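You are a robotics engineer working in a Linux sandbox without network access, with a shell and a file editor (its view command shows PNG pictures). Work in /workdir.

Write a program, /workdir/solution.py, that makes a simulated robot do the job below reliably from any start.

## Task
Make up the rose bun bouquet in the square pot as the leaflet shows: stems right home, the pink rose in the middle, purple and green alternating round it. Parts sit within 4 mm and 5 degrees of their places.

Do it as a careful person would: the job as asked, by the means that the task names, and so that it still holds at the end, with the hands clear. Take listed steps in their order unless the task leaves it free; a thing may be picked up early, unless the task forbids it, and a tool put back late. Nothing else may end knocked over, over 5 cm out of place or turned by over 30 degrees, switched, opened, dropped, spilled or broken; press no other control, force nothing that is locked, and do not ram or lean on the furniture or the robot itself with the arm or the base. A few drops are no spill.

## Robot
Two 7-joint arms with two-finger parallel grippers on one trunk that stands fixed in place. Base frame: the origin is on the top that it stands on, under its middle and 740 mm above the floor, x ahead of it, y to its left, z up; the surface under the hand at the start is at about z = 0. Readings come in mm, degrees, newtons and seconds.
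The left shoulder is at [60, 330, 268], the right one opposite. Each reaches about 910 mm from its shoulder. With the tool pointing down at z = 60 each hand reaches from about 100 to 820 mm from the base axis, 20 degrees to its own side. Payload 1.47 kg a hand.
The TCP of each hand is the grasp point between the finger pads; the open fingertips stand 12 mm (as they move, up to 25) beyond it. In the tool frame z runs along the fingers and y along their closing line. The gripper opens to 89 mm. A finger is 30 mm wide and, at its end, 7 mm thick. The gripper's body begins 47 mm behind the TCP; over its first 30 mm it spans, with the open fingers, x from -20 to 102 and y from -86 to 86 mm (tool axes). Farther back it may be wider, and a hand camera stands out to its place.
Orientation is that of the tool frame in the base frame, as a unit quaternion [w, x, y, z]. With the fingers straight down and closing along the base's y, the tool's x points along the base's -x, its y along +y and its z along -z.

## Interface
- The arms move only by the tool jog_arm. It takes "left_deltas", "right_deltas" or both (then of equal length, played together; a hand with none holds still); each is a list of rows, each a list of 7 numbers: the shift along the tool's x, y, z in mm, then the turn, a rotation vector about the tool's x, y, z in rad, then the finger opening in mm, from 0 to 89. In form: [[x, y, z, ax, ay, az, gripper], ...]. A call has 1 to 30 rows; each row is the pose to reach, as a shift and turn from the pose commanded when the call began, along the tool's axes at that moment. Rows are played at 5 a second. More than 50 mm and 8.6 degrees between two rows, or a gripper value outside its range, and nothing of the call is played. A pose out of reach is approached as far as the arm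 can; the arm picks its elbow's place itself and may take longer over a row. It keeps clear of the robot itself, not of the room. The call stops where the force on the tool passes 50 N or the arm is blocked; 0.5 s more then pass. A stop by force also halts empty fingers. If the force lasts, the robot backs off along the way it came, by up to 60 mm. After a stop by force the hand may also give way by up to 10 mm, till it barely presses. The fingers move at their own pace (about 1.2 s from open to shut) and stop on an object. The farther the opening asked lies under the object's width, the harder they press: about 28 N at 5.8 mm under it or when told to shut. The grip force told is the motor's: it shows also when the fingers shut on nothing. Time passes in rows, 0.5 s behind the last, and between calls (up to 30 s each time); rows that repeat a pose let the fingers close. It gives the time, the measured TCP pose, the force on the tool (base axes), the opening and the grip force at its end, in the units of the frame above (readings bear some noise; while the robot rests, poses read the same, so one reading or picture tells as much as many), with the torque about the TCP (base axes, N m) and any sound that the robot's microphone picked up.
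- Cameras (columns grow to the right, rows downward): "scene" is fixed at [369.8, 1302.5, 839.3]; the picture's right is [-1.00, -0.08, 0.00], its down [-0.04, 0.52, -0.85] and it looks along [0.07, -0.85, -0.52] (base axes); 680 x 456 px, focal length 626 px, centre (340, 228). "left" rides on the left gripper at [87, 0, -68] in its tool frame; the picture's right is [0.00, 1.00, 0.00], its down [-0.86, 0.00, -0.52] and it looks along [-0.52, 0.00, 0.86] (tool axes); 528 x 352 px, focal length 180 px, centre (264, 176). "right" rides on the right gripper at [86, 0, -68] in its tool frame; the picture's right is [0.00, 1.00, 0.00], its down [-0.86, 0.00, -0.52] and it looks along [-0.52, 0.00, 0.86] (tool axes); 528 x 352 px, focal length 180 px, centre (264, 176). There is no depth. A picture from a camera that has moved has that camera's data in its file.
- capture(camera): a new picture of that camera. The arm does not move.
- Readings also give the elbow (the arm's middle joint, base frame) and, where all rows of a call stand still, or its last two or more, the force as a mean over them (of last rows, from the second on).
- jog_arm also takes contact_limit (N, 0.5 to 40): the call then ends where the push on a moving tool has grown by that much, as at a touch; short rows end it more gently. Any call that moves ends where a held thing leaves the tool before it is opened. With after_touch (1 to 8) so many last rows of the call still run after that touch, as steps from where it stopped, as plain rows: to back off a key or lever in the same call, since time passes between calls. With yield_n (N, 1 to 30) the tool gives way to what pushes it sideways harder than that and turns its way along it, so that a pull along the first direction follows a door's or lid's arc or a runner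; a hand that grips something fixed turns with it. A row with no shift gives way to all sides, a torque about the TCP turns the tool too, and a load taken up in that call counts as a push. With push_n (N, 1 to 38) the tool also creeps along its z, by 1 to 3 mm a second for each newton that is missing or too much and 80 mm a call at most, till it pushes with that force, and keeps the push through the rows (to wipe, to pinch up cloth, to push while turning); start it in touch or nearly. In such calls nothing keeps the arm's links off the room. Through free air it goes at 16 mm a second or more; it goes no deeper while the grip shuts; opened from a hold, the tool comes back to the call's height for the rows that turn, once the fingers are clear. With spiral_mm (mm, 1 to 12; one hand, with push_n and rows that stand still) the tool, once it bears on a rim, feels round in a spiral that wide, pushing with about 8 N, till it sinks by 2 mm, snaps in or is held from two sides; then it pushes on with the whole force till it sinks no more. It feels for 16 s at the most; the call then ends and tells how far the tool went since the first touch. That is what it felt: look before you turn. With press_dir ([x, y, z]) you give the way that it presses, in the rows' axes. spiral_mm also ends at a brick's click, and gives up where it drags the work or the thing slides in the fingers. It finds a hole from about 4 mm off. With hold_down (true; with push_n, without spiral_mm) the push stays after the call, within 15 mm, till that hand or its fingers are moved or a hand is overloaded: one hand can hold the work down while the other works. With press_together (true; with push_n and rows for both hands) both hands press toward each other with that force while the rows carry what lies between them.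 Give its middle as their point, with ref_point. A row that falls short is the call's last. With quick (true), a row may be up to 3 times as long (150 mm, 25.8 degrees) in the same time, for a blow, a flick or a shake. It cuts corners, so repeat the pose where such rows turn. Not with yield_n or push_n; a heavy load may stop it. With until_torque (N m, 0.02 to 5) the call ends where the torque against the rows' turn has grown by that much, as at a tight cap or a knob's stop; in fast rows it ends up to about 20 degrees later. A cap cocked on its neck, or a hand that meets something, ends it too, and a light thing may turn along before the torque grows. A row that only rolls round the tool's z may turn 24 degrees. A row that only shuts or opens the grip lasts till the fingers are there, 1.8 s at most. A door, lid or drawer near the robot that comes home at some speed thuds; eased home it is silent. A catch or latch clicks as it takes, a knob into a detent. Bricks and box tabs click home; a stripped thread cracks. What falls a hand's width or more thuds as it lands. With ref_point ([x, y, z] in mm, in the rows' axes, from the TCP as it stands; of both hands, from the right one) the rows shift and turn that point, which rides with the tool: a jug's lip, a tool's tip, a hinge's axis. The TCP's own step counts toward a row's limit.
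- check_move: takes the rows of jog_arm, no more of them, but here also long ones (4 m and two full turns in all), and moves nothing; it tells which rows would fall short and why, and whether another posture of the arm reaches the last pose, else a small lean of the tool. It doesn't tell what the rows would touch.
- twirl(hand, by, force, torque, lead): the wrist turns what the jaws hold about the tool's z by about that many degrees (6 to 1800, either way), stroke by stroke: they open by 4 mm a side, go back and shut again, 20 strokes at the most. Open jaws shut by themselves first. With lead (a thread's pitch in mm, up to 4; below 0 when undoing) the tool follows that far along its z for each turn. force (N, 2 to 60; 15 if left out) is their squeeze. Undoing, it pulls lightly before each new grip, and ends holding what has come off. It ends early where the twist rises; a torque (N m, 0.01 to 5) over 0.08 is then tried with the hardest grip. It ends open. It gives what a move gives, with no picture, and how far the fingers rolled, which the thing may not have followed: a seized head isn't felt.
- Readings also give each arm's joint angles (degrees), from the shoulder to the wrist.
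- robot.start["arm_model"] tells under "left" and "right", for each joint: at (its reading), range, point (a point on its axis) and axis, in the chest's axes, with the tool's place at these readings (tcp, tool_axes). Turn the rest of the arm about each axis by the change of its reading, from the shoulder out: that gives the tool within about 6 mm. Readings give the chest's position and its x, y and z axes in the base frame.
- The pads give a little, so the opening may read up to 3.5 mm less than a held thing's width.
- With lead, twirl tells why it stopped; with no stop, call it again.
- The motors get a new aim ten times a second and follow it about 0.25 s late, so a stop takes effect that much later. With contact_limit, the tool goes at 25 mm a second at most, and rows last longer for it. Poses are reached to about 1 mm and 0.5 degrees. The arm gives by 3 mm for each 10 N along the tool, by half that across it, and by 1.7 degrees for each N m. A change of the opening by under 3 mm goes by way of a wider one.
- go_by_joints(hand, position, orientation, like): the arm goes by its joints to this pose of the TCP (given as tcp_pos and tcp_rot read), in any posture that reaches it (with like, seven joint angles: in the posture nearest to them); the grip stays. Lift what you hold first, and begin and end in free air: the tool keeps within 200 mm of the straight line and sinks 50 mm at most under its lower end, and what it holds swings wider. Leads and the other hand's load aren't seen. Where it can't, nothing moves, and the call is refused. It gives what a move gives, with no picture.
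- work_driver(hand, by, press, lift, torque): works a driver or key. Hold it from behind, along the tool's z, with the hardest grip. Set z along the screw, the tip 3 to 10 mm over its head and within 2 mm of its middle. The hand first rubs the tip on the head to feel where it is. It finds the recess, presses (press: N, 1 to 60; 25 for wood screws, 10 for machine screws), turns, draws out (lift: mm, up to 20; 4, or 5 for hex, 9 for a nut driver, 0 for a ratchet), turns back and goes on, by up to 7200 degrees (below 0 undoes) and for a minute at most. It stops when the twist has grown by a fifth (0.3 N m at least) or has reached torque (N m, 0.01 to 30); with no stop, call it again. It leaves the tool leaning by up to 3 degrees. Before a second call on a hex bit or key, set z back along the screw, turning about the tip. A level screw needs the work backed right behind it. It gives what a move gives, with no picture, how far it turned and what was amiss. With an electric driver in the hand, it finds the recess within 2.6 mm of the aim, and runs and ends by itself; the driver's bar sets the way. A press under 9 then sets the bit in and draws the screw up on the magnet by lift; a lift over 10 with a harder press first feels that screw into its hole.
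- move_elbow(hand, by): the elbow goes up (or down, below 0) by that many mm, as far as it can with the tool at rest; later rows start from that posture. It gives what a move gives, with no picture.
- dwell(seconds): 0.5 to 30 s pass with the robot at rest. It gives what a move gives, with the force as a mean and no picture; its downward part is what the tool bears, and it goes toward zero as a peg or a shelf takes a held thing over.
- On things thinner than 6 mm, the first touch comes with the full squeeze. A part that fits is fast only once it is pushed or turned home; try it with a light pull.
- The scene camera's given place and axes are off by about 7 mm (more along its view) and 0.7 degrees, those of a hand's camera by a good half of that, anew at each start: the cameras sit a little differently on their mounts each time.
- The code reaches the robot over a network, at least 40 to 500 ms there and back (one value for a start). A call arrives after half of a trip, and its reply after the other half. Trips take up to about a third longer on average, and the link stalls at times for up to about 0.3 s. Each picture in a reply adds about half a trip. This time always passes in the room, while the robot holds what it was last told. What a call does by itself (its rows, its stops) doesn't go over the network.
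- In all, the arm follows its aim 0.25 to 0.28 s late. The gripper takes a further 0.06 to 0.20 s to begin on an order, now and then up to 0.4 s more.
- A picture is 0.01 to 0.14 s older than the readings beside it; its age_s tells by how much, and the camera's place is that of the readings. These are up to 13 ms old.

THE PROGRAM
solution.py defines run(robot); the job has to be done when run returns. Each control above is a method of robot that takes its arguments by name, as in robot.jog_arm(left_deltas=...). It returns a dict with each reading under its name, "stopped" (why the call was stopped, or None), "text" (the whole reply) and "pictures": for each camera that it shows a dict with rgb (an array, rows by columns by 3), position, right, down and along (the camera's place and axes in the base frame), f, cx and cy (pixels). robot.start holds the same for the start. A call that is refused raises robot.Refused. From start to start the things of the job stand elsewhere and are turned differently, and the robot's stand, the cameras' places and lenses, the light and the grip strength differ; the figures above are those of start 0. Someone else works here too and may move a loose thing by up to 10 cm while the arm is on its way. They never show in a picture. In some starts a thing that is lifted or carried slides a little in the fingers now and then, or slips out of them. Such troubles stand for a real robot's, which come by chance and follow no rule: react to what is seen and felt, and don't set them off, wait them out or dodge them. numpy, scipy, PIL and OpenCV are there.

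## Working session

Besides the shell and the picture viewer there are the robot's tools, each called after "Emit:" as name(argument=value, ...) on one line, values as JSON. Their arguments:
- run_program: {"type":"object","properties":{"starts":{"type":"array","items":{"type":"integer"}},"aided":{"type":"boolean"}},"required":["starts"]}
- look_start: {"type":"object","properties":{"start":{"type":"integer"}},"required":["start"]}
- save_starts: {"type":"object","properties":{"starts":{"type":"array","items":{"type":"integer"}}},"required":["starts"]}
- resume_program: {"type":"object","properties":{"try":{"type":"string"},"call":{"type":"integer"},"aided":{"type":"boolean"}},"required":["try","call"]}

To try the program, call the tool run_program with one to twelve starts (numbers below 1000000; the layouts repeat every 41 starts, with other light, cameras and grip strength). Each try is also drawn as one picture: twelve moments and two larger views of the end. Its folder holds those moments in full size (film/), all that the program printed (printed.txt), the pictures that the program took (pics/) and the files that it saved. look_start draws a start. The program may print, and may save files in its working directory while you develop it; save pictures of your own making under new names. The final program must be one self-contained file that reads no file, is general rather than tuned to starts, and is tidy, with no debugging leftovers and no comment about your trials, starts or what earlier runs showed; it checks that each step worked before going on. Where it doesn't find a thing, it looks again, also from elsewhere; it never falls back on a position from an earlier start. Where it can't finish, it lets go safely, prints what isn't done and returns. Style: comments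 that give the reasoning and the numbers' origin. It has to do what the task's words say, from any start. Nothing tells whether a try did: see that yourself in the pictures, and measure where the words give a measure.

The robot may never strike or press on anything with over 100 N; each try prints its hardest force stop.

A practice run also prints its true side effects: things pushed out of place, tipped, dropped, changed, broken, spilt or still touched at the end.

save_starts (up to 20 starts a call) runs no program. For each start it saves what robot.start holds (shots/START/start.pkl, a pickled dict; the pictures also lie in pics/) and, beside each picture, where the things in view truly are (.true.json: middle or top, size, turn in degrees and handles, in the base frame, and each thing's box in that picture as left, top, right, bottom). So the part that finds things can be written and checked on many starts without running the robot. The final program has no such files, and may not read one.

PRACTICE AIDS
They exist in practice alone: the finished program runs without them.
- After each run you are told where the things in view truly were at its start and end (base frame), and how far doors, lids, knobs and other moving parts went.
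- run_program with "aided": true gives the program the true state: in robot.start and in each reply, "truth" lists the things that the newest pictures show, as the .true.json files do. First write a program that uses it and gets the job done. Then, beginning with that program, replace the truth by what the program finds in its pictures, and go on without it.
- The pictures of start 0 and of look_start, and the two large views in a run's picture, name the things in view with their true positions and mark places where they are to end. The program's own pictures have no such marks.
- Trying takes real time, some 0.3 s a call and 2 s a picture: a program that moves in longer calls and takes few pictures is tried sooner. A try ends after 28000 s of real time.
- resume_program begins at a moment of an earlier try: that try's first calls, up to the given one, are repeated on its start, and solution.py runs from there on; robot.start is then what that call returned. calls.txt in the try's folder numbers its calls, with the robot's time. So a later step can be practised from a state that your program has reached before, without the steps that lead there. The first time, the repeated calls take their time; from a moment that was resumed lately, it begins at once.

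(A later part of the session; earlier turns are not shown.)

```bash
cd /workdir; ls; wc -l src/*; cat build.sh; cat src/a_head.py src/b_solids.py src/c_parts.py
```

```text
build.sh
caltest.py
crop.py
dev.py
devbase.py
dump.py
ed.py
explib.py
fake.py
hfit.py
hfit2.py
hfit3.py
inhand.py
lay.py
lib.py
mont.py
mount26.pkl
off.py
ortho.py
pics
pics.py
replay.py
rp.py
runs
shots
solution.py
src
start0
t1.py
t2.py
t3.py
t4.py
t5.py
t6.py
t7.py
t8.py
v
x1.py
x2.py
x3.py
x4.py
x5.py
x6.py
  119 src/a_head.py
   93 src/b_solids.py
  173 src/c_parts.py
  153 src/d_arm.py
  296 src/e_view.py
  209 src/f_find.py
  204 src/g_stock.py
  217 src/h_hand.py
  171 src/j_room.py
  137 src/k_plan.py
  298 src/m_job.py
 2070 total
#!/bin/bash
# build.sh [experiment file]
cd /workdir; cat src/[a-z]_*.py > lib.py
if [ -n "$1" ]; then cat lib.py "$@" > solution.py; else cp lib.py solution.py; fi
"""Make up the rose bun bouquet: holder into the pot, four stems, four roses, the pink rose.

Lengths are in mm, angles in radians, places in the base frame unless a comment says otherwise.
"""
from collections import namedtuple
from contextlib import suppress
from itertools import islice, product

import cv2
import numpy as np
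from scipy import ndimage
from scipy.optimize import least_squares
from scipy.sparse.csgraph import connected_components, dijkstra
from scipy.spatial import cKDTree
from scipy.spatial.transform import Rotation

HANDS = ("left", "right")
UP = np.array([0.0, 0.0, 1.0])
DEG = np.pi / 180


class Trouble(Exception):
    """A step did not work out, and things may no longer be where they were: look round anew."""


class Hitch(Trouble):
    """A step did not work out, but all is still where it is thought to be: try it another way."""


# ------------------------------------------------------------------ geometry

def unit(v):
    v = np.asarray(v, float)
    return v / np.maximum(np.linalg.norm(v, axis=-1, keepdims=True), 1e-9)


def dist(a, b):
    return np.linalg.norm(np.asarray(a) - b, axis=-1)


def angle_between(a, b):
    return np.arccos(np.clip((unit(a) * unit(b)).sum(-1), -1, 1))


def heading(angle):
    angle = np.asarray(angle, float)
    return np.stack([np.cos(angle), np.sin(angle), 0 * angle], -1)


def turn(vector):
    """Rotation matrix (or a stack of them) from a rotation vector."""
    return Rotation.from_rotvec(vector).as_matrix()


def turn_of(R):
    return Rotation.from_matrix(R).as_rotvec()


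def frame(z, x_hint=None):
    """Axes with the given z, and x as near to the hint as may be."""
    z = unit(z)
    if x_hint is None:
        x_hint = np.where(np.abs(z[..., 2:]) > 0.9, [1.0, 0, 0], UP)
    x = unit(x_hint - z * (z * x_hint).sum(-1, keepdims=True))
    z = np.broadcast_to(z, x.shape)
    return np.stack([x, np.cross(z, x), z], -1)


def pose(p=(0, 0, 0), R=np.eye(3)):
    """4 x 4 pose (or a stack of them)."""
    p, R = np.asarray(p, float), np.asarray(R, float)
    T = np.zeros(np.broadcast_shapes(p.shape[:-1], R.shape[:-2]) + (4, 4))
    T[..., :3, :3], T[..., :3, 3], T[..., 3, 3] = R, p, 1
    return T


def inverse(T):
    R = np.swapaxes(T[..., :3, :3], -1, -2)
    return pose(-(R @ T[..., :3, 3:])[..., 0], R)


def carry(T, points):
    """Points given in the frame T, in the frame that T is given in."""
    points = np.asarray(points, float)
    if points.ndim == 1:
        return T[..., :3, :3] @ points + T[..., :3, 3]
    return points @ np.swapaxes(T[..., :3, :3], -1, -2) + T[..., None, :3, 3]


def shifted(T, by):
    return pose(T[..., :3, 3] + by, T[..., :3, :3])


def ring(radius, z, n=48):
    return heading(np.arange(n) * 2 * np.pi / n) * radius + z * UP


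def lathe(*profile):
    """Points on a convex body of revolution, from (z, radius) pairs."""
    return np.vstack([ring(r, z, 48 if r > 6 else 16) for z, r in profile])


def square(half_x, half_y, z, corner=0.0):
    """Points round a rectangle with rounded corners."""
    arc = heading(np.linspace(0, np.pi / 2, 5))[:, :2] * corner + [half_x - corner, half_y - corner]
    xy = np.vstack([arc * s for s in ((1, 1), (-1, 1), (-1, -1), (1, -1))])
    return np.c_[xy, np.full(len(xy), z)]


def chain(a, b, n, radius):
    """n balls (x, y, z, radius) from a to b."""
    return np.c_[np.linspace(a, b, n), np.full(n, radius)]


def carry_balls(T, balls):
    centres = carry(T, balls[:, :3])
    return np.concatenate([centres, np.broadcast_to(balls[:, 3:], centres.shape[:-1] + (1,))], -1)


# ------------------------------------------------------------------ obstacles
# The robot and what it holds are sets of balls; an obstacle tells its distance from points.

FAR = 40.0  # clearances beyond this are all as good as each other


class Box:
    def __init__(self, T, half):
        self.T, self.half = T, np.asarray(half, float)
        reach = np.abs(T[:3, :3]) @ self.half
        self.low, self.high = T[:3, 3] - reach, T[:3, 3] + reach

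    def excess(self, local):
        return np.abs(local) - self.half

    def distance(self, points):
        d = self.excess((points - self.T[:3, 3]) @ self.T[:3, :3])
        return np.linalg.norm(np.maximum(d, 0), axis=1) + np.minimum(d.max(1), 0)


class Cylinder(Box):
    """Round the z axis of T, from z0 to z1."""

    def __init__(self, T, z0, z1, radius):
        super().__init__(T @ pose(UP * (z0 + z1) / 2), (radius, radius, (z1 - z0) / 2))

    def excess(self, local):
        return np.c_[np.hypot(local[:, 0], local[:, 1]), np.abs(local[:, 2])] - self.half[1:]


class Convex:
    """What lies behind all the planes (normal, offset); one plane makes a half space."""

    def __init__(self, normals, offsets, corners=None):
        self.normals, self.offsets = np.array(normals, float), np.array(offsets, float)
        self.low = np.full(3, -1e5) if corners is None else corners.min(0)
        self.high = np.full(3, 1e5) if corners is None else corners.max(0)

    def distance(self, points):
        return (points @ self.normals.T - self.offsets).max(1)


class Balls:
    def __init__(self, balls):
        self.centres, self.radii = balls[:, :3], balls[:, 3]
        self.low = (self.centres - balls[:, 3:]).min(0)
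        self.high = (self.centres + balls[:, 3:]).max(0)
        self.tree = cKDTree(self.centres) if np.ptp(self.radii) == 0 else None

    def distance(self, points):
        if self.tree is not None:
            return self.tree.query(points)[0] - self.radii[0]
        squares = ((points ** 2).sum(1)[:, None] - 2 * points @ self.centres.T
                   + (self.centres ** 2).sum(1))
        return (np.sqrt(np.maximum(squares, 0)) - self.radii).min(1)


class Blanket(Convex):
    """Everything under a height, but for a well round each arm's foot."""

    def __init__(self, height, feet):
        super().__init__([UP], [height])
        self.feet = feet

    def distance(self, points):
        well = 240 - dist(points[:, None, :2], self.feet[:, :2]).min(1)
        return np.maximum(super().distance(points), np.minimum(well, points[:, 2] - 170))


def rod(a, b, radius):
    a = np.array(a, float)
    return Cylinder(pose(a, frame(b - a)), 0, dist(a, b), radius)


def clearance(balls, solids, far=FAR):
    """Least distance of each set of balls (n, m, 4) from the solids, but no more than far."""
    least = np.full(balls.shape[:2], float(far))
    if balls.size:
        centres, radii = balls[..., :3], balls[..., 3]
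        low = (centres - balls[..., 3:]).min(0) - far
        high = (centres + balls[..., 3:]).max(0) + far
        for solid in solids:
            near = np.flatnonzero(((low < solid.high) & (high > solid.low)).all(1))
            if len(near):
                d = solid.distance(centres[:, near].reshape(-1, 3)).reshape(len(balls), -1)
                least[:, near] = np.minimum(least[:, near], d - radii[:, near])
    return least.min(1, initial=far)


def gaps_at(points, solids, far=FAR):
    return clearance(np.c_[points, np.zeros(len(points))][:, None], solids, far)


# ------------------------------------------------------------------ the parts
# Sizes are measured by fitting outlines to calibrated pictures. Each part's frame has its origin
# in the middle of its lower end and z along its axis.

QUARTERS = pose(R=turn(np.outer(np.radians([0, 90, 180, 270]), UP)))
POT_TOP, POT_FLOOR = 87.0, 46.0
RACK_HALF, BOARD_HALF, LEAFLET_HALF = (160, 35, 20), (115, 85, 4), (210, 96.5, 132.5)
STEM_LENGTH, HOLDER_TOP, CUP_DEPTH = 115.0, 162.5, 13.0

# The sockets' mouths: they lean out toward the corners of the holder's plate.
SOCKET_TILT, SOCKET_DEPTH = 22.5 * DEG, 31.0
SOCKETS = (QUARTERS @ pose(R=turn(45 * DEG * UP)) @ pose([31.1, 0, 43.8], turn([0, SOCKET_TILT, 0])))
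STEM_SEATS = SOCKETS @ pose(-SOCKET_DEPTH * UP)
IN_CUP, ON_TOP = pose((STEM_LENGTH - CUP_DEPTH) * UP), pose((HOLDER_TOP - CUP_DEPTH) * UP)
IN_POT = pose(POT_FLOOR * UP)

# A leaf's middle line and half width, as (radius, half width, z); one grows toward each side.
LEAF = np.array([(12, 1, 10), (21.5, 6, 47.8), (29.2, 10.7, 65.6), (41.7, 16.6, 85),
                 (53.1, 16.9, 92.8), (65.9, 10.9, 95.2), (76.5, 2, 92.2)])


def cup_shape(rim):
    return lathe((rim, 26.3), (rim - 13.3, 25), (rim - 22.7, 7))


def cup_bulk(rim):
    """Cylinders (z0, z1, radius) round a cup; the fingers measure it as 54.6 mm across."""
    return [(rim - 14, rim, 27.3), (rim - 19, rim, 20), (rim - 27, rim, 10)]


def cup_balls(rim):
    return np.vstack([np.c_[ring(21, rim - 6.5, 16), np.full(16, 7)], [(0, 0, rim - 12, 14)]])


def spins(step):
    return pose(R=turn(np.outer(np.radians(np.arange(0, 360, step)), UP)))


def finger_tip(width):
    """How far the tips stand beyond the TCP: the fingers swing on links 55 mm long."""
    return np.sqrt(55 ** 2 - (width / 2 - 9) ** 2) - 30.0


# T: the tool's pose in the part's frame; exact: whether the camera then sees the part's lower end
# and what it goes into, as is needed to fit it. The other grasps only serve to lay a part out anew.
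Grasp = namedtuple("Grasp", "T width cost exact")


def grasp(lean, height, past, width, cost, exact, spin=0.0):
    """A way to hold a part.

    The tool leans from the part's axis by so many degrees (above 0: with its camera toward the
    part's lower end), aims at the axis at that height, and its fingertips reach so far past it.
    """
    R = turn(spin * DEG * UP) @ turn([0, lean * DEG, 0]) @ np.diag([1.0, -1, -1])
    return Grasp(pose(height * UP + (past - finger_tip(width)) * R[:, 2], R), width, cost, exact)


class Part:
    """A loose thing. shape: convex pieces as cameras see it; bulk and balls: as arms avoid it.

    symmetry: the turns that leave it the same; depth: how far it goes into what takes it up;
    entry: how long its straight way there is; squeeze: how far under its width the fingers are sent;
    push: the force (N) that takes it home; spare: from how far over its place it will drop home.
    """
    roughness = 0.0  # pixels by which the real outline strays from the shape's
    symmetry = spins(10)
    squeeze = 20.0  # the full grip
    push, spare = 6.0, 0.0

    def __init__(self, T, colour=None):
        self.T, self.colour = T, colour or self.colour
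        self.seat = None  # once it is fitted, its pose in the holder's frame
        self.checked = False  # whether it has been seen to sit there

    def moved_to(self, T):
        return type(self)(T, self.colour)

    @property
    def centre(self):
        return carry(self.T, self.middle * UP)

    @property
    def tilt(self):
        return angle_between(self.T[:3, 2], UP)

    def pieces(self):
        return [carry(self.T, piece) for piece in self.shape]

    def solids(self):
        return [Cylinder(self.T, *sizes) for sizes in self.bulk]


class Pot(Part):
    name, colour, middle = "pot", "white", 50.0
    shape = [np.vstack([square(44.2, 44.2, 0, 7.5), square(50.1, 50.1, 86, 7.5)])]
    balls = np.array([(0, 0, 44, 44.0)])
    marks = np.vstack([ring(60, POT_TOP, 8), ring(50, 0, 4)])

    def solids(self):
        return [Box(self.T @ pose(UP * POT_TOP / 2), (50, 50, POT_TOP / 2))]


class Stem(Part):
    name, colour, middle = "stem", "stem", 100.0
    shape = [cup_shape(STEM_LENGTH), lathe((92.3, 7), (83.7, 3.35)),
             lathe((0, 2), (3, 3.35), (90, 3.35))]
    bulk = cup_bulk(STEM_LENGTH) + [(0, 90, 3.3)]
    balls = np.vstack([cup_balls(STEM_LENGTH), chain(3 * UP, 87 * UP, 13, 3.3)])
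    marks = np.vstack([ring(24, STEM_LENGTH, 5), np.outer([10, 40, 70], UP)])
    depth, entry, push = SOCKET_DEPTH, 110.0, 12.0
    # Loose, it lies on its tip and on the rim of its cup.
    rest = pose([-57, 0, 2.8], turn([0, 77.7 * DEG, 0]))
    # Across the cup where possible; by the rod when the cup is hemmed in or lies face down.
    grasps = ([grasp(lean, 108.5, 11, 53, abs(lean - 30) / 40, True) for lean in (0, 15, 25, 35, 45, 58)]
              + [grasp(lean, 108.5, 11, 53, 0.5, False) for lean in (78, 100, -60, -78, -100, -120)]
              + [grasp(lean, height, past, 7, cost, False) for lean in (62, 78, 98, -62, -78, -98)
                 for height, past, cost in ((55, 7, 1.5), (66, 4, 2), (30, 4, 2.5)) if height < 60 or abs(lean) > 70]
              + [grasp(lean, 50, 5, 7, 2, False) for lean in (-115, -135, -150)])


class Holder(Part):
    name, colour, middle = "holder", "stem", 95.0
    leaves = [carry(T, np.vstack([LEAF[i:i + 2], LEAF[i:i + 2] * [1, -1, 1]]))
              for T in QUARTERS for i in range(len(LEAF) - 1)]
    shape = [cup_shape(HOLDER_TOP), lathe((12, 4.2), (142, 4.2)),
             np.vstack([square(41.8, 41.8, 2.2, 6), square(41.8, 41.8, 11.7, 6)])] + leaves
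    bulk = cup_bulk(HOLDER_TOP) + [(0, 140, 4.2), (0, 47, 39)]
    leaf_points = np.vstack([carry(T, p * [1, side, 1]) for T in QUARTERS for side in (-0.85, 0, 0.85)
                             for p in (LEAF[1:], (LEAF[1:] + LEAF[:-1]) / 2)])
    leaf_balls = np.c_[leaf_points, np.full(len(leaf_points), 4)]
    balls = np.vstack([cup_balls(HOLDER_TOP), chain(25 * UP, 135 * UP, 8, 6), leaf_balls[::3]]
                      + [carry_balls(T, chain((36, -36, 6), (36, 24, 6), 6, 6)) for T in QUARTERS])
    marks = np.vstack([ring(24, HOLDER_TOP, 4), ring(66, 96, 4)])
    symmetry, depth, entry, rest = QUARTERS, POT_TOP - POT_FLOOR, 80.0, pose()
    # The cup has twelve flats, one toward each leaf.
    grasps = [grasp(lean, HOLDER_TOP - 6.5, 11, 53, abs(lean) / 10, abs(lean) < 45, spin)
              for lean in (0, 20, -20, 40, 65) for spin in (0, 30, 60)]

    def solids(self):
        return super().solids() + [Box(self.T @ pose(6 * UP), (42, 42, 6)),
                                   Balls(carry_balls(self.T, self.leaf_balls))]


class Rose(Part):
    middle, roughness = 19.0, 1.0
    shape = [lathe((0, 17.5), (6, 19.6), (17, 21.2), (26, 19.5), (36, 12.5), (40.5, 7))]
    bulk = [(0, 30, 23.5), (0, 41, 16)]
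    balls = np.vstack([np.c_[ring(13, 8, 8), np.full(8, 8)], [(0, 0, 22, 22)]])
    marks = np.vstack([ring(18, 20, 5), 40 * UP])
    depth, entry, rest = CUP_DEPTH, 70.0, pose()
    squeeze = 4.5  # 11 to 18 N: enough for a bun, and gentle on it
    # It is widest 25 mm up and is lost if it slides down that far, so the fingertips reach as low as
    # the rim of its cup lets them. If it slides up instead, they meet that rim first.
    spare = 8.0
    grasps = ([grasp(lean, 13.5 + abs(lean) / 6.5, 0, 46.8, abs(lean) / 12, True) for lean in (0, 14, -14, 26, -26)]
              + [grasp(lean, 22, 5, 46.8, 3, False) for lean in (42, -42, 58)])

    @property
    def name(self):
        return self.colour + " rose"


def leaflet_solid(T, margin):
    """An A3 card that leans back by 27 degrees on its foot; it faces the frame's -y."""
    half_x, half_y, top = np.multiply(LEAFLET_HALF, (1, 1, 2))
    face = np.array([0, -np.cos(27 * DEG), np.sin(27 * DEG)])
    normals = np.array([face, (1, 0, 0), (-1, 0, 0), (0, 1, 0), (0, -1, 0), UP]) @ T[:3, :3].T
    offsets = np.array([-half_y * face[1], half_x + 12, half_x + 12, half_y, half_y, top]) + margin
    box = Box(T @ pose(UP * top / 2), np.add(LEAFLET_HALF, margin + 12))
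    return Convex(normals, offsets + normals @ T[:3, 3], np.array([box.low, box.high]))
```

```bash
cd /workdir; cat src/d_arm.py src/e_view.py
```

```text
# ------------------------------------------------------------------ the robot's body
# Sizes come from the data sheet and from pictures of one arm taken by the other.

OPEN = 89.0
CAMERA = pose([86.5, 0, -67.5],
              Rotation.from_matrix(np.array([[0, 1, 0], [-0.856, 0, -0.517],
                                             [-0.517, 0, 0.856]]).T).as_matrix())

# The mast between the arms: foot, plate, leaning pole, head.
MAST = [Cylinder(pose(), 0, 75, 55), Box(pose([-20, 0, 85]), (95, 34, 20)),
        rod([-5, 0, 100], [-150, 0, 720], 24), Box(pose([-110, 0, 820]), (130, 90, 130))]
MAST_BALLS = np.vstack([chain([0, 0, 35], [0, 0, 60], 2, 55), chain([50, 0, 88], [-90, 0, 88], 5, 32),
                        chain([-5, 0, 100], [-150, 0, 720], 20, 26)])

# Balls on the left arm's links 1 to 6 with all joints at zero, from its foot; the right arm is
# its mirror image.
LINK_BALLS = [
    [(0, -10, 268, 62)],
    [(0, -82, 268, 56), (0, -85, 330, 50), (0, -72, 392, 54), (0, -8, 405, 58)],
    [(3, 0, 470, 54), (30, 0, 525, 56), (52, -10, 561, 58)],
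    [(52, 75, 561, 56), (20, 75, 615, 52), (-15, 62, 660, 54), (-25, 0, 675, 58)],
    [(-25, 0, 745, 52), (-25, 30, 800, 48), (-25, 62, 850, 44), (-25, 62, 904, 50)],
    [(-25, 0, 904, 52), (-65, 0, 893, 50), (-101, 0, 890, 52), (-101, 0, 945, 45)]]


def hand_balls(width):
    """The gripper at this opening, in its tool frame."""
    tip, inner = finger_tip(width), width / 2
    joint = np.array([inner + 10, tip - 46])
    knee = np.array([np.interp(width, [0, 50, OPEN], [46, 67, 80]),
                     np.interp(width, [0, 50, OPEN], [-42, -52, -67])])
    side = [(x, inner + 3.6, tip - back, 3.8) for x in (-12, -4, 4, 12)
            for back in (3.5, 11, 19, 27, 35)]
    side += [(x, inner + 7, tip, 0) for x in (-15, 15)] + [(x, inner, tip, 0) for x in (-15, 15)]
    side += [(x, inner + 9, tip - back, 5.5) for x in (-4, 4) for back in (16, 26, 36)]
    side += [(x, *joint, 10) for x in (-7, 7)] + [(0, *knee, 11), (0, *(joint + knee) / 2, 11)]
    side += [(x, y, -63, 18) for x in (-7, 18) for y in (12, 37)]
    side += [(2, 23, -90, 34), (0, 18, -125, 39), (0, 42, -163, 13)]
    middle = [(0, 0, -165, 42), (-44, 0, -90, 22), (-44, 0, -110, 22),
              (94, 0, -82, 22), (70, 0, -101, 12), (50, 0, -114, 12)]
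    return np.vstack([side, np.multiply(side, [1, -1, 1, 1]), middle])


class Arm:
    """Kinematics of one arm from the model in robot.start; all methods take stacks."""

    def __init__(self, start, hand):
        model, chest = start["arm_model"][hand], np.array(start["chest position"], float)
        self.low, self.high = np.radians(model["range"]).T
        self.points, self.axes = np.array(model["point"]) + chest, unit(model["axis"])
        self.tool = pose(model["tcp"] + chest,
                         Rotation.from_matrix(np.transpose(model["tool_axes"])).as_matrix())
        # Restate the model with all joints at zero, where LINK_BALLS are given.
        links = self.links(-np.radians([model["at"]]))[0]
        self.points = np.array([carry(T, p) for T, p in zip(links, self.points)])
        self.axes = np.array([T[:3, :3] @ a for T, a in zip(links, self.axes)])
        self.tool = links[6] @ self.tool
        self.foot = self.points[0] * [1, 1, 0]
        self.link_balls = [np.multiply(b, [1, np.sign(self.foot[1]), 1, 1]) + np.r_[self.foot, 0]
                           for b in LINK_BALLS]
        self.column = [Cylinder(pose(self.foot), 0, 250, 52), Cylinder(pose(self.foot), 0, 22, 68),
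                       Box(pose(self.foot + [-75, 0, 35]), (35, 35, 35))]
        self.column_balls = chain(self.foot + 20 * UP, self.foot + 230 * UP, 7, 52)
        # A table of elbow-up postures gives the numerical solver its first guesses.
        rng = np.random.default_rng(0)
        q = rng.uniform(self.low + 0.15, self.high - 0.15, (80000, 7))
        q[:, 1], q[:, 2] = rng.uniform(-1.3, 1.6, len(q)), rng.normal(0, 0.3, len(q))
        T = self.forward(q)
        useful = (T[:, 2, 3] > -50) & (T[:, 2, 3] < 600) & (T[:, 2, 2] < 0.5)
        self.guesses, self.guess_tree = q[useful], cKDTree(self.key(T[useful]))

    @staticmethod
    def key(T):
        return np.c_[T[:, :3, 3] - 200 * T[:, :3, 2], 200 * T[:, :3, 2], 120 * T[:, :3, 0]]

    def links(self, q):
        """(n, 7, 4, 4): how each link has moved from the model's posture."""
        T, out = np.eye(4), []
        for i, (axis, point) in enumerate(zip(self.axes, self.points)):
            K = np.cross(np.eye(3), axis)
            s, c = np.sin(q[:, i, None, None]), np.cos(q[:, i, None, None])
            R = np.eye(3) + s * K + (1 - c) * (K @ K)
            T = T @ pose(point - R @ point, R)
            out.append(T)
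        return np.stack(out, 1)

    def forward(self, q):
        return self.links(np.atleast_2d(q))[:, 6] @ self.tool

    def track(self, T, q, rounds=12):
        """Postures near q that reach the poses T, and which of them do."""
        q = np.array(q, float)
        live = np.arange(len(q))
        error = np.zeros(len(q))
        for k in range(rounds + 1):
            links = self.links(q[live])
            now = links[:, 6] @ self.tool
            # 300 mm of shift weigh as much as a radian of turn.
            e = np.c_[(T[live, :3, 3] - now[:, :3, 3]) / 300,
                      turn_of(T[live, :3, :3] @ now[:, :3, :3].swapaxes(1, 2))]
            error[live] = np.linalg.norm(e, axis=1)
            go_on = error[live] > 5e-4
            if k == rounds or not go_on.any():
                break
            live, links, now, e = live[go_on], links[go_on], now[go_on], e[go_on]
            axes = (links[..., :3, :3] @ self.axes[..., None])[..., 0]
            points = (links[..., :3, :3] @ self.points[..., None])[..., 0] + links[..., :3, 3]
            Jt = np.concatenate([np.cross(axes, now[:, None, :3, 3] - points) / 300, axes], 2)
            # A joint near its limit is left to rest; the spare seventh joint takes over.
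            ease = np.clip(self.margins(q[live]) / 0.3, 0.05, 1)[..., None]
            step = (ease * Jt @ np.linalg.solve(Jt.swapaxes(1, 2) @ (ease * Jt) + 0.001 * np.eye(6),
                                                e[..., None]))[..., 0]
            step *= np.minimum(1, 0.5 / np.abs(step).max(1))[:, None]
            q[live] = np.clip(q[live] + step, self.low + 0.07, self.high - 0.07)
        return q, error < 2e-3

    def margins(self, q):
        return np.minimum(q - self.low, self.high - q)

    def postures(self, T, tries=3):
        """Postures that reach the poses T: (index of the pose, posture) for each one found."""
        index = np.repeat(np.arange(len(T)), tries)
        if not len(T):
            return index, np.zeros((0, 7))
        nearest = self.guess_tree.query(self.key(T), tries)[1].ravel()
        q, ok = self.track(T[index], self.guesses[nearest], 18)
        return index[ok], q[ok]

    def in_reach(self, T):
        """A cheap test: the wrist's axis lies 247 mm behind the TCP, within 725 of the shoulder."""
        return dist(T[:, :3, 3] - 247 * T[:, :3, 2], self.points[0]) < 724

    def awkwardness(self, q):
        """Cost of a posture: elbow swung aside, a joint near its limit, arm stretched, wrist flipped."""
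        tight = np.maximum(0.3 - self.margins(q), 0)
        return (2 * np.maximum(np.abs(q[:, 2]) - 0.3, 0) + 8 * tight.sum(1)
                + 3 * np.maximum(0.9 - q[:, 3], 0) + 3 * np.clip(0.45 - q[:, 5], 0, 0.8))

    def balls(self, q):
        """(n, m, 4) balls of the links, from the shoulder out."""
        links = self.links(np.atleast_2d(q))
        return np.concatenate([carry_balls(links[:, i], b)
                               for i, b in enumerate(self.link_balls)], 1)

    def own_clearance(self, links, hand):
        """Of the hand (balls) and the forearm from this arm's own column and upper arm."""
        hand = hand[:, hand[0, :, 3] > 9]
        outer = np.concatenate([links[:, 12:], hand], 1)
        gaps = (np.linalg.norm(hand[:, :, None, :3] - links[:, None, :8, :3], axis=3)
                - hand[:, :, None, 3] - links[:, None, :8, 3])
        return np.minimum(clearance(outer, self.column), gaps.min((1, 2)))


# ------------------------------------------------------------------ pictures

def ramp(x, zero, one):
    return np.clip((x - zero) / (one - zero), 0, 1)


# Colours are told by a = ln(red / green) and b = ln(blue / green), which shading leaves alone.
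# With the wood balanced to WOOD, white lies at (0.04, -0.11), the stems' green at (-0.57, -0.62),
# the green roses at (-0.15, -1.5), pink at (0.56, 0.02) and purple at (0.32, 0.42).
WOOD = np.array([0.27, -0.50])
LIKENESS = {
    "wood": lambda a, b, g: ramp(a - b, 0.38, 0.52) * ramp(a, 0.04, 0.12) * ramp(b, -0.14, -0.24)
    * ramp(g, 25, 40),
    "stem": lambda a, b, g: ramp(a, -0.05, -0.25) * ramp(b - 1.1 * a, -0.85, -0.55),
    "green": lambda a, b, g: ramp(b - 1.1 * a, -0.55, -0.9) * ramp(a, 0.12, 0.0),
    "pink": lambda a, b, g: ramp(a, 0.25, 0.42) * ramp(b, -0.3, -0.15) * ramp(a - b, 0.15, 0.32),
    "purple": lambda a, b, g: ramp(b, 0.05, 0.22) * ramp(a - b, 0.32, 0.15) * ramp(a, 0.03, 0.13),
    "white": lambda a, b, g: ramp(a - b, 0.55, 0.35) * ramp(a, -0.2, -0.08) * ramp(g, 45, 75),
    # A wall's fine detail stays under 0.006 of its brightness; the patterned floor has over 0.018.
    "plain": lambda a, b, g: ramp(roughness(g, 21), 0.014, 0.008),
    # The rack is of the table's colour, but has no grain to speak of; its holes are dark dots.
    "smooth": lambda a, b, g: ramp(roughness(g, 5), 0.05, 0.015) * LIKENESS["wood"](a, b, g),
    "dot": lambda a, b, g: ramp(g / cv2.medianBlur(g.astype(np.uint8), 9).clip(1), 0.9, 0.6)}


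class Camera:
    """What is learnt about one camera: its colour cast and how it really sits on its mount."""

    def __init__(self, picture, tcp=None):
        a, b, g = chroma(picture["rgb"], (0, 0))
        wood = (a - b > 0.45) & (a > 0.05) & (g > 40) & (g < 200)
        self.cast = np.median([a[wood], b[wood]], axis=1) - WOOD if wood.sum() > 2000 else (0, 0)
        self.mount = np.eye(4)
        # A hand camera's told place is off by a steady few mm against the reading of the TCP.
        self.offset = np.zeros(3)
        if tcp is not None:
            self.offset = tcp - View(picture, self).tool[:3, 3]


def chroma(rgb, cast):
    r, g, b = cv2.split(cv2.GaussianBlur(rgb.astype(np.float32), (0, 0), 0.6) + 4)
    return np.log(r / g) - float(cast[0]), np.log(b / g) - float(cast[1]), g


def roughness(g, size):
    detail = np.abs(np.log(g / cv2.GaussianBlur(g, (0, 0), 2.5)))
    return cv2.medianBlur(np.minimum(1000 * detail, 255).astype(np.uint8), size) / np.float32(1000)


def sample(image, uv, how=cv2.INTER_LINEAR):
    """The image's values at pixel places uv (..., 2); zero outside it."""
    flat = np.clip(uv.reshape(-1, 2), -1e4, 1e4)
    rows = np.zeros((len(flat) // 256 + 1, 256, 2), np.float32)
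    rows.reshape(-1, 2)[:len(flat)] = flat
    values = cv2.remap(image, rows, None, how)
    return values.reshape((-1,) + image.shape[2:])[:len(flat)].reshape(uv.shape[:-1] + image.shape[2:])


def hand_outline(width):
    """Convex pieces of the gripper that its own camera sees, in the tool frame."""
    def block(x, y, z):
        return np.array(np.meshgrid(x, y, z)).reshape(3, -1).T

    tip, inner = finger_tip(width), width / 2
    side = [block((-16, 16), (inner, inner + 7), (tip - 42, tip)),
            block((-10, 10), (inner, inner + 14), (tip - 42, tip - 11)),
            np.vstack([block((-16, 16), (inner + 2, inner + 19), (tip - 38,)),
                       block((-16, 16), (0.6 * inner - 8, inner + 55), (-55,))])]
    return side + [p * [1, -1, 1] for p in side] + [block((-24, 36), (-55, 55), (-75, -46))]


class View:
    """One picture with its camera.

    width: the opening of the hand that carries it; body: balls of the robot that may be in the way.
    """

    def __init__(self, picture, camera, width=None, body=()):
        axes = np.column_stack([picture["right"], picture["down"], picture["along"]])
        self.told = pose(picture["position"] + camera.offset, Rotation.from_matrix(axes).as_matrix())
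        self.tool = self.told @ inverse(CAMERA)
        self.picture, self.rgb = picture, picture["rgb"]
        self.camera, self.width, self.body = camera, width, body
        # Pixel centres lie on whole numbers, half a pixel off the given centre's count.
        self.f, self.centre = picture["f"], np.array([picture["cx"], picture["cy"]]) - 0.5
        self.maps, self.drawn_for = {}, None

    @property
    def T(self):
        return self.told @ self.camera.mount

    @property
    def eye(self):
        return self.T[:3, 3]

    def local(self, points):
        T = self.T
        return (points - T[:3, 3]) @ T[:3, :3]

    def project(self, points):
        p = self.local(points)
        return p[..., :2] / np.maximum(p[..., 2:], 1e-3) * self.f + self.centre

    def on_level(self, uv, z=0.0):
        """Where the rays through the pixels uv meet the level plane at height z."""
        T = self.T
        rays = np.c_[(uv - self.centre) / self.f, np.ones(len(uv))] @ T[:3, :3].T
        return T[:3, 3] + rays * (z - T[2, 3]) / np.minimum(rays[:, 2:], -1e-3)

    def like(self, colour):
        """0 to 1 for each pixel: how much it looks like that colour."""
        if colour not in self.maps:
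            self.maps[colour] = LIKENESS[colour](*chroma(self.rgb, self.camera.cast))
        return self.maps[colour]

    def sight(self):
        """For each pixel, how far one sees before the robot is in the way; 0 on the own gripper."""
        if self.drawn_for is not self.camera.mount:
            far = np.full(self.rgb.shape[:2], 5000, np.float32)
            for ball in sorted(self.body, key=lambda ball: -dist(ball[:3], self.eye)):
                rim = carry(pose(ball[:3], frame(ball[:3] - self.eye)), ring(1.05 * ball[3], 0, 12))
                if self.local(rim)[:, 2].max() > 20:
                    fill(far, self.project(rim), dist(ball[:3], self.eye))
            if self.width is not None:
                for piece in hand_outline(self.width):
                    fill(far, self.project(carry(self.tool, piece)), 0)
            self.far = cv2.erode(far, np.ones((5, 5), np.uint8), borderValue=0)
            self.drawn_for = self.camera.mount
        return self.far

    def sees(self, points):
        """Which points are in the picture and not behind the robot."""
        return sample(self.sight(), self.project(points), cv2.INTER_NEAREST) > dist(points, self.eye)


def fill(image, uv, value):
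    hull = cv2.convexHull(np.clip(uv * 8, -2e5, 2e5).astype(np.int32))
    cv2.fillConvexPoly(image, hull, value, shift=3)


def table_matches(views, cell=1.5):
    """Pixel pairs (view, uv, view, uv) that show the same spot of the table's grain.

    The pictures are laid flat on the table first, so that their patches look alike.
    """
    eyes = np.array([v.eye for v in views])
    low, high = eyes.min(0) - 400, eyes.max(0) + 400
    grid = np.dstack(np.meshgrid(np.arange(low[0], high[0], cell), np.arange(low[1], high[1], cell), 0))
    flat = []
    for v in views:
        uv = v.project(grid).astype(np.float32)
        grey = cv2.remap(np.log(v.rgb[..., 1].astype(np.float32) + 8), uv, None, cv2.INTER_CUBIC)
        grain = cv2.GaussianBlur(grey, (0, 0), 1) - cv2.GaussianBlur(grey, (0, 0), 5)
        wood = ((v.like("wood") > 0.3) & (v.sight() > 4000)).astype(np.uint8)
        wood = cv2.remap(wood, uv, None, cv2.INTER_NEAREST) * (dist(grid, v.eye) < 1.7 * v.eye[2])
        flat.append((np.clip(128 + 500 * grain, 0, 255).astype(np.uint8),
                     cv2.erode(wood, np.ones((25, 25), np.uint8))))
    pairs = []
    for i, (image, wood) in enumerate(flat):
        for j, (other, other_wood) in enumerate(flat[:i]):
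            if not (wood & other_wood).any():
                continue
            a = cv2.goodFeaturesToTrack(image, 120, 0.05, 12, mask=wood & other_wood, blockSize=15)
            if a is None:
                continue
            b, found, unlike = cv2.calcOpticalFlowPyrLK(image, other, a, None, winSize=(25, 25),
                                                        maxLevel=2)
            good = (found[:, 0] == 1) & (unlike[:, 0] < 16)
            if good.sum() >= 4:
                a, b = (grid[0, 0] + np.c_[p[good, 0] * cell, np.zeros(good.sum())] for p in (a, b))
                pairs.append((views[i], views[i].project(a), views[j], views[j].project(b)))
    return pairs


def calibrate(views):
    """Find how the hand cameras sit on their mounts: the table's grain must agree in all views.

    Returns the number of spots that agree within 0.6 mm for each camera.
    """
    cameras = list(dict.fromkeys(v.camera for v in views))
    x = np.concatenate([np.r_[c.mount[:3, 3], 300 * turn_of(c.mount[:3, :3])] for c in cameras])

    def misfit(x):
        for camera, m in zip(cameras, x.reshape(-1, 6)):
            camera.mount = pose(m[:3], turn(m[3:] / 300))
        # The last terms hold weakly to the told place, which is good to some 4 mm.
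        return np.concatenate([(v.on_level(a) - w.on_level(b))[:, :2].ravel()
                               for v, a, w, b in pairs] + [x / 20])

    for scale in (2.0, 0.4):
        pairs = table_matches(views)
        x = least_squares(misfit, x, loss="cauchy", f_scale=scale, max_nfev=25).x
        misfit(x)
    return {c: sum((dist(v.on_level(a), w.on_level(b)) < 0.6).sum()
                   for v, a, w, b in pairs if c in (v.camera, w.camera)) for c in cameras}


# ------------------------------------------------------------------ fitting a shape to pictures

def outline(view, pieces, alike, blockers):
    """Points on the outline of a union of convex pieces: places, pixels and outward normals.

    Left out are points against other pieces of the same colour (alike), and those behind the
    robot or behind one of the solids (blockers).
    """
    painted = np.zeros(view.rgb.shape[:2], np.uint8)
    found = [(np.zeros((0, 3)), np.zeros((0, 2)), np.zeros((0, 2)))]
    for i, piece in enumerate(pieces + alike):
        if view.local(piece)[:, 2].min() < 15:
            continue
        uv = view.project(piece)
        fill(painted, uv, 1)
        if i >= len(pieces) or np.ptp(uv, axis=0).max() > 1500:
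            continue
        order = cv2.convexHull(uv.astype(np.float32), returnPoints=False)[:, 0]
        following = np.roll(order, -1)
        sides = uv[following] - uv[order]
        lengths = np.linalg.norm(sides, axis=1)
        at = np.arange(1.0, lengths.sum(), 2.0)
        k = np.searchsorted(np.cumsum(lengths), at)
        back = ((np.cumsum(lengths)[k] - at) / lengths[k])[:, None]
        places = back * piece[order[k]] + (1 - back) * piece[following[k]]
        found.append((places, view.project(places), unit(sides[k, ::-1] * [1, -1])))
    places, uv, normals = (np.concatenate(column) for column in zip(*found))
    keep = view.sees(places)
    for out in (2, 3.5):
        keep &= sample(painted, uv + out * normals, cv2.INTER_NEAREST) == 0
    places, uv, normals = places[keep], uv[keep], normals[keep]
    steps = np.geomspace(2, 130, 14)[:, None]
    rays = places[:, None] + steps * unit(view.eye - places)[:, None]
    keep = clearance(np.dstack([rays, np.zeros(rays.shape[:2])]), blockers, 1) > 0
    return places[keep], uv[keep], normals[keep]


def find_edges(view, colour, uv, normals, reach):
    """How far out along each normal (pixels) the colour ends, and whether it clearly does."""
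    steps = np.arange(-reach - 4, reach + 4.01, 0.5)
    lines = uv[:, None] + steps[:, None] * normals[:, None]
    like = sample(view.like(colour), lines)
    drop = ndimage.correlate1d(like, [1, 1, 1, 0, 0, 0, -1, -1, -1], axis=1, mode="nearest") / 3
    best = 8 + (drop - 0.25 * np.abs(steps) / (reach + 1))[:, 8:-8].argmax(1)
    rows = np.arange(len(uv))[:, None]
    clear = (drop[rows[:, 0], best] > 0.35) & (sample(view.sight(), lines)[rows[:, 0], best + 2] > 0)
    # Likeness is not linear in a blurred edge; the steepest change of the raw colour is.
    # Brightness counts less than hue there, since the wood's grain is mostly brightness.
    rgb = sample(view.rgb.astype(np.float32), lines)
    rgb -= 0.6 * rgb.mean(2, keepdims=True)
    change = rgb[rows[:, 0], best + 4] - rgb[rows[:, 0], best - 2]
    slope = np.gradient((rgb * change[:, None]).sum(2), axis=1)
    peak = best - 2 + slope[rows, best[:, None] + np.arange(-2, 4)].argmax(1)
    window = peak[:, None] + np.arange(-2, 3)
    weight = np.maximum(slope[rows, window] - 0.4 * slope[rows, peak[:, None]], 1e-9)
    return (weight * steps[window]).sum(1) / weight.sum(1), clear


# A fitted pose, how many points of the outline are in sight, and the share of them that lie on an edge.
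Fit = namedtuple("Fit", "T seen share")


def fit(views, part, slack, axes, reaches, alike=(), blockers=()):
    """Move the part till its outline lies on its colour's edges in all the views.

    slack: how far its middle may be expected to shift (mm) and turn, along the given axes.
    reaches: how many pixels to search for the edges, round by round.
    """
    prior = T = pose(part.centre, axes)
    within = inverse(T) @ part.T
    stiffness = np.diag(1 / np.square(slack))
    for reach in reaches:
        rows, gaps, total = [], [], 0
        pieces = [carry(T @ within, piece) for piece in part.shape]
        for view in views:
            places, uv, normals = outline(view, pieces, list(alike), blockers)
            total += len(uv)
            if not len(uv):
                continue
            gap, clear = find_edges(view, part.colour, uv, normals, reach)
            p, n = view.local(places[clear]), normals[clear]
            pull = np.c_[n, -(n * p[:, :2]).sum(1) / p[:, 2]] * view.f / p[:, 2:]
            pull = pull @ view.T[:3, :3].T @ T[:3, :3]
            rows.append(np.c_[pull, np.cross(carry(inverse(T), places[clear]), pull)])
            gaps.append(gap[clear])
        if sum(map(len, gaps)) < 8:
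            return Fit(part.T, total, 0.0)
        J, gap = np.concatenate(rows), np.concatenate(gaps)
        off = inverse(T) @ prior
        off = np.r_[off[:3, 3], turn_of(off[:3, :3])]
        step = np.zeros(6)
        for scale in part.roughness + np.geomspace(reach, max(reach / 4, 0.5), 5):
            # Neighbouring points err alike, so it takes several to count as one reading.
            weight = 1 / (1 + ((gap - J @ step) / scale) ** 2) ** 2 / (2 + 6 * part.roughness)
            step = np.linalg.solve(J.T * weight @ J + stiffness,
                                   J.T @ (weight * gap) + stiffness @ off)
        T = T @ pose(step[:3], turn(step[3:]))
    return Fit(T @ within, total, (np.abs(gap - J @ step) < 1.2 + part.roughness).sum() / total)
```

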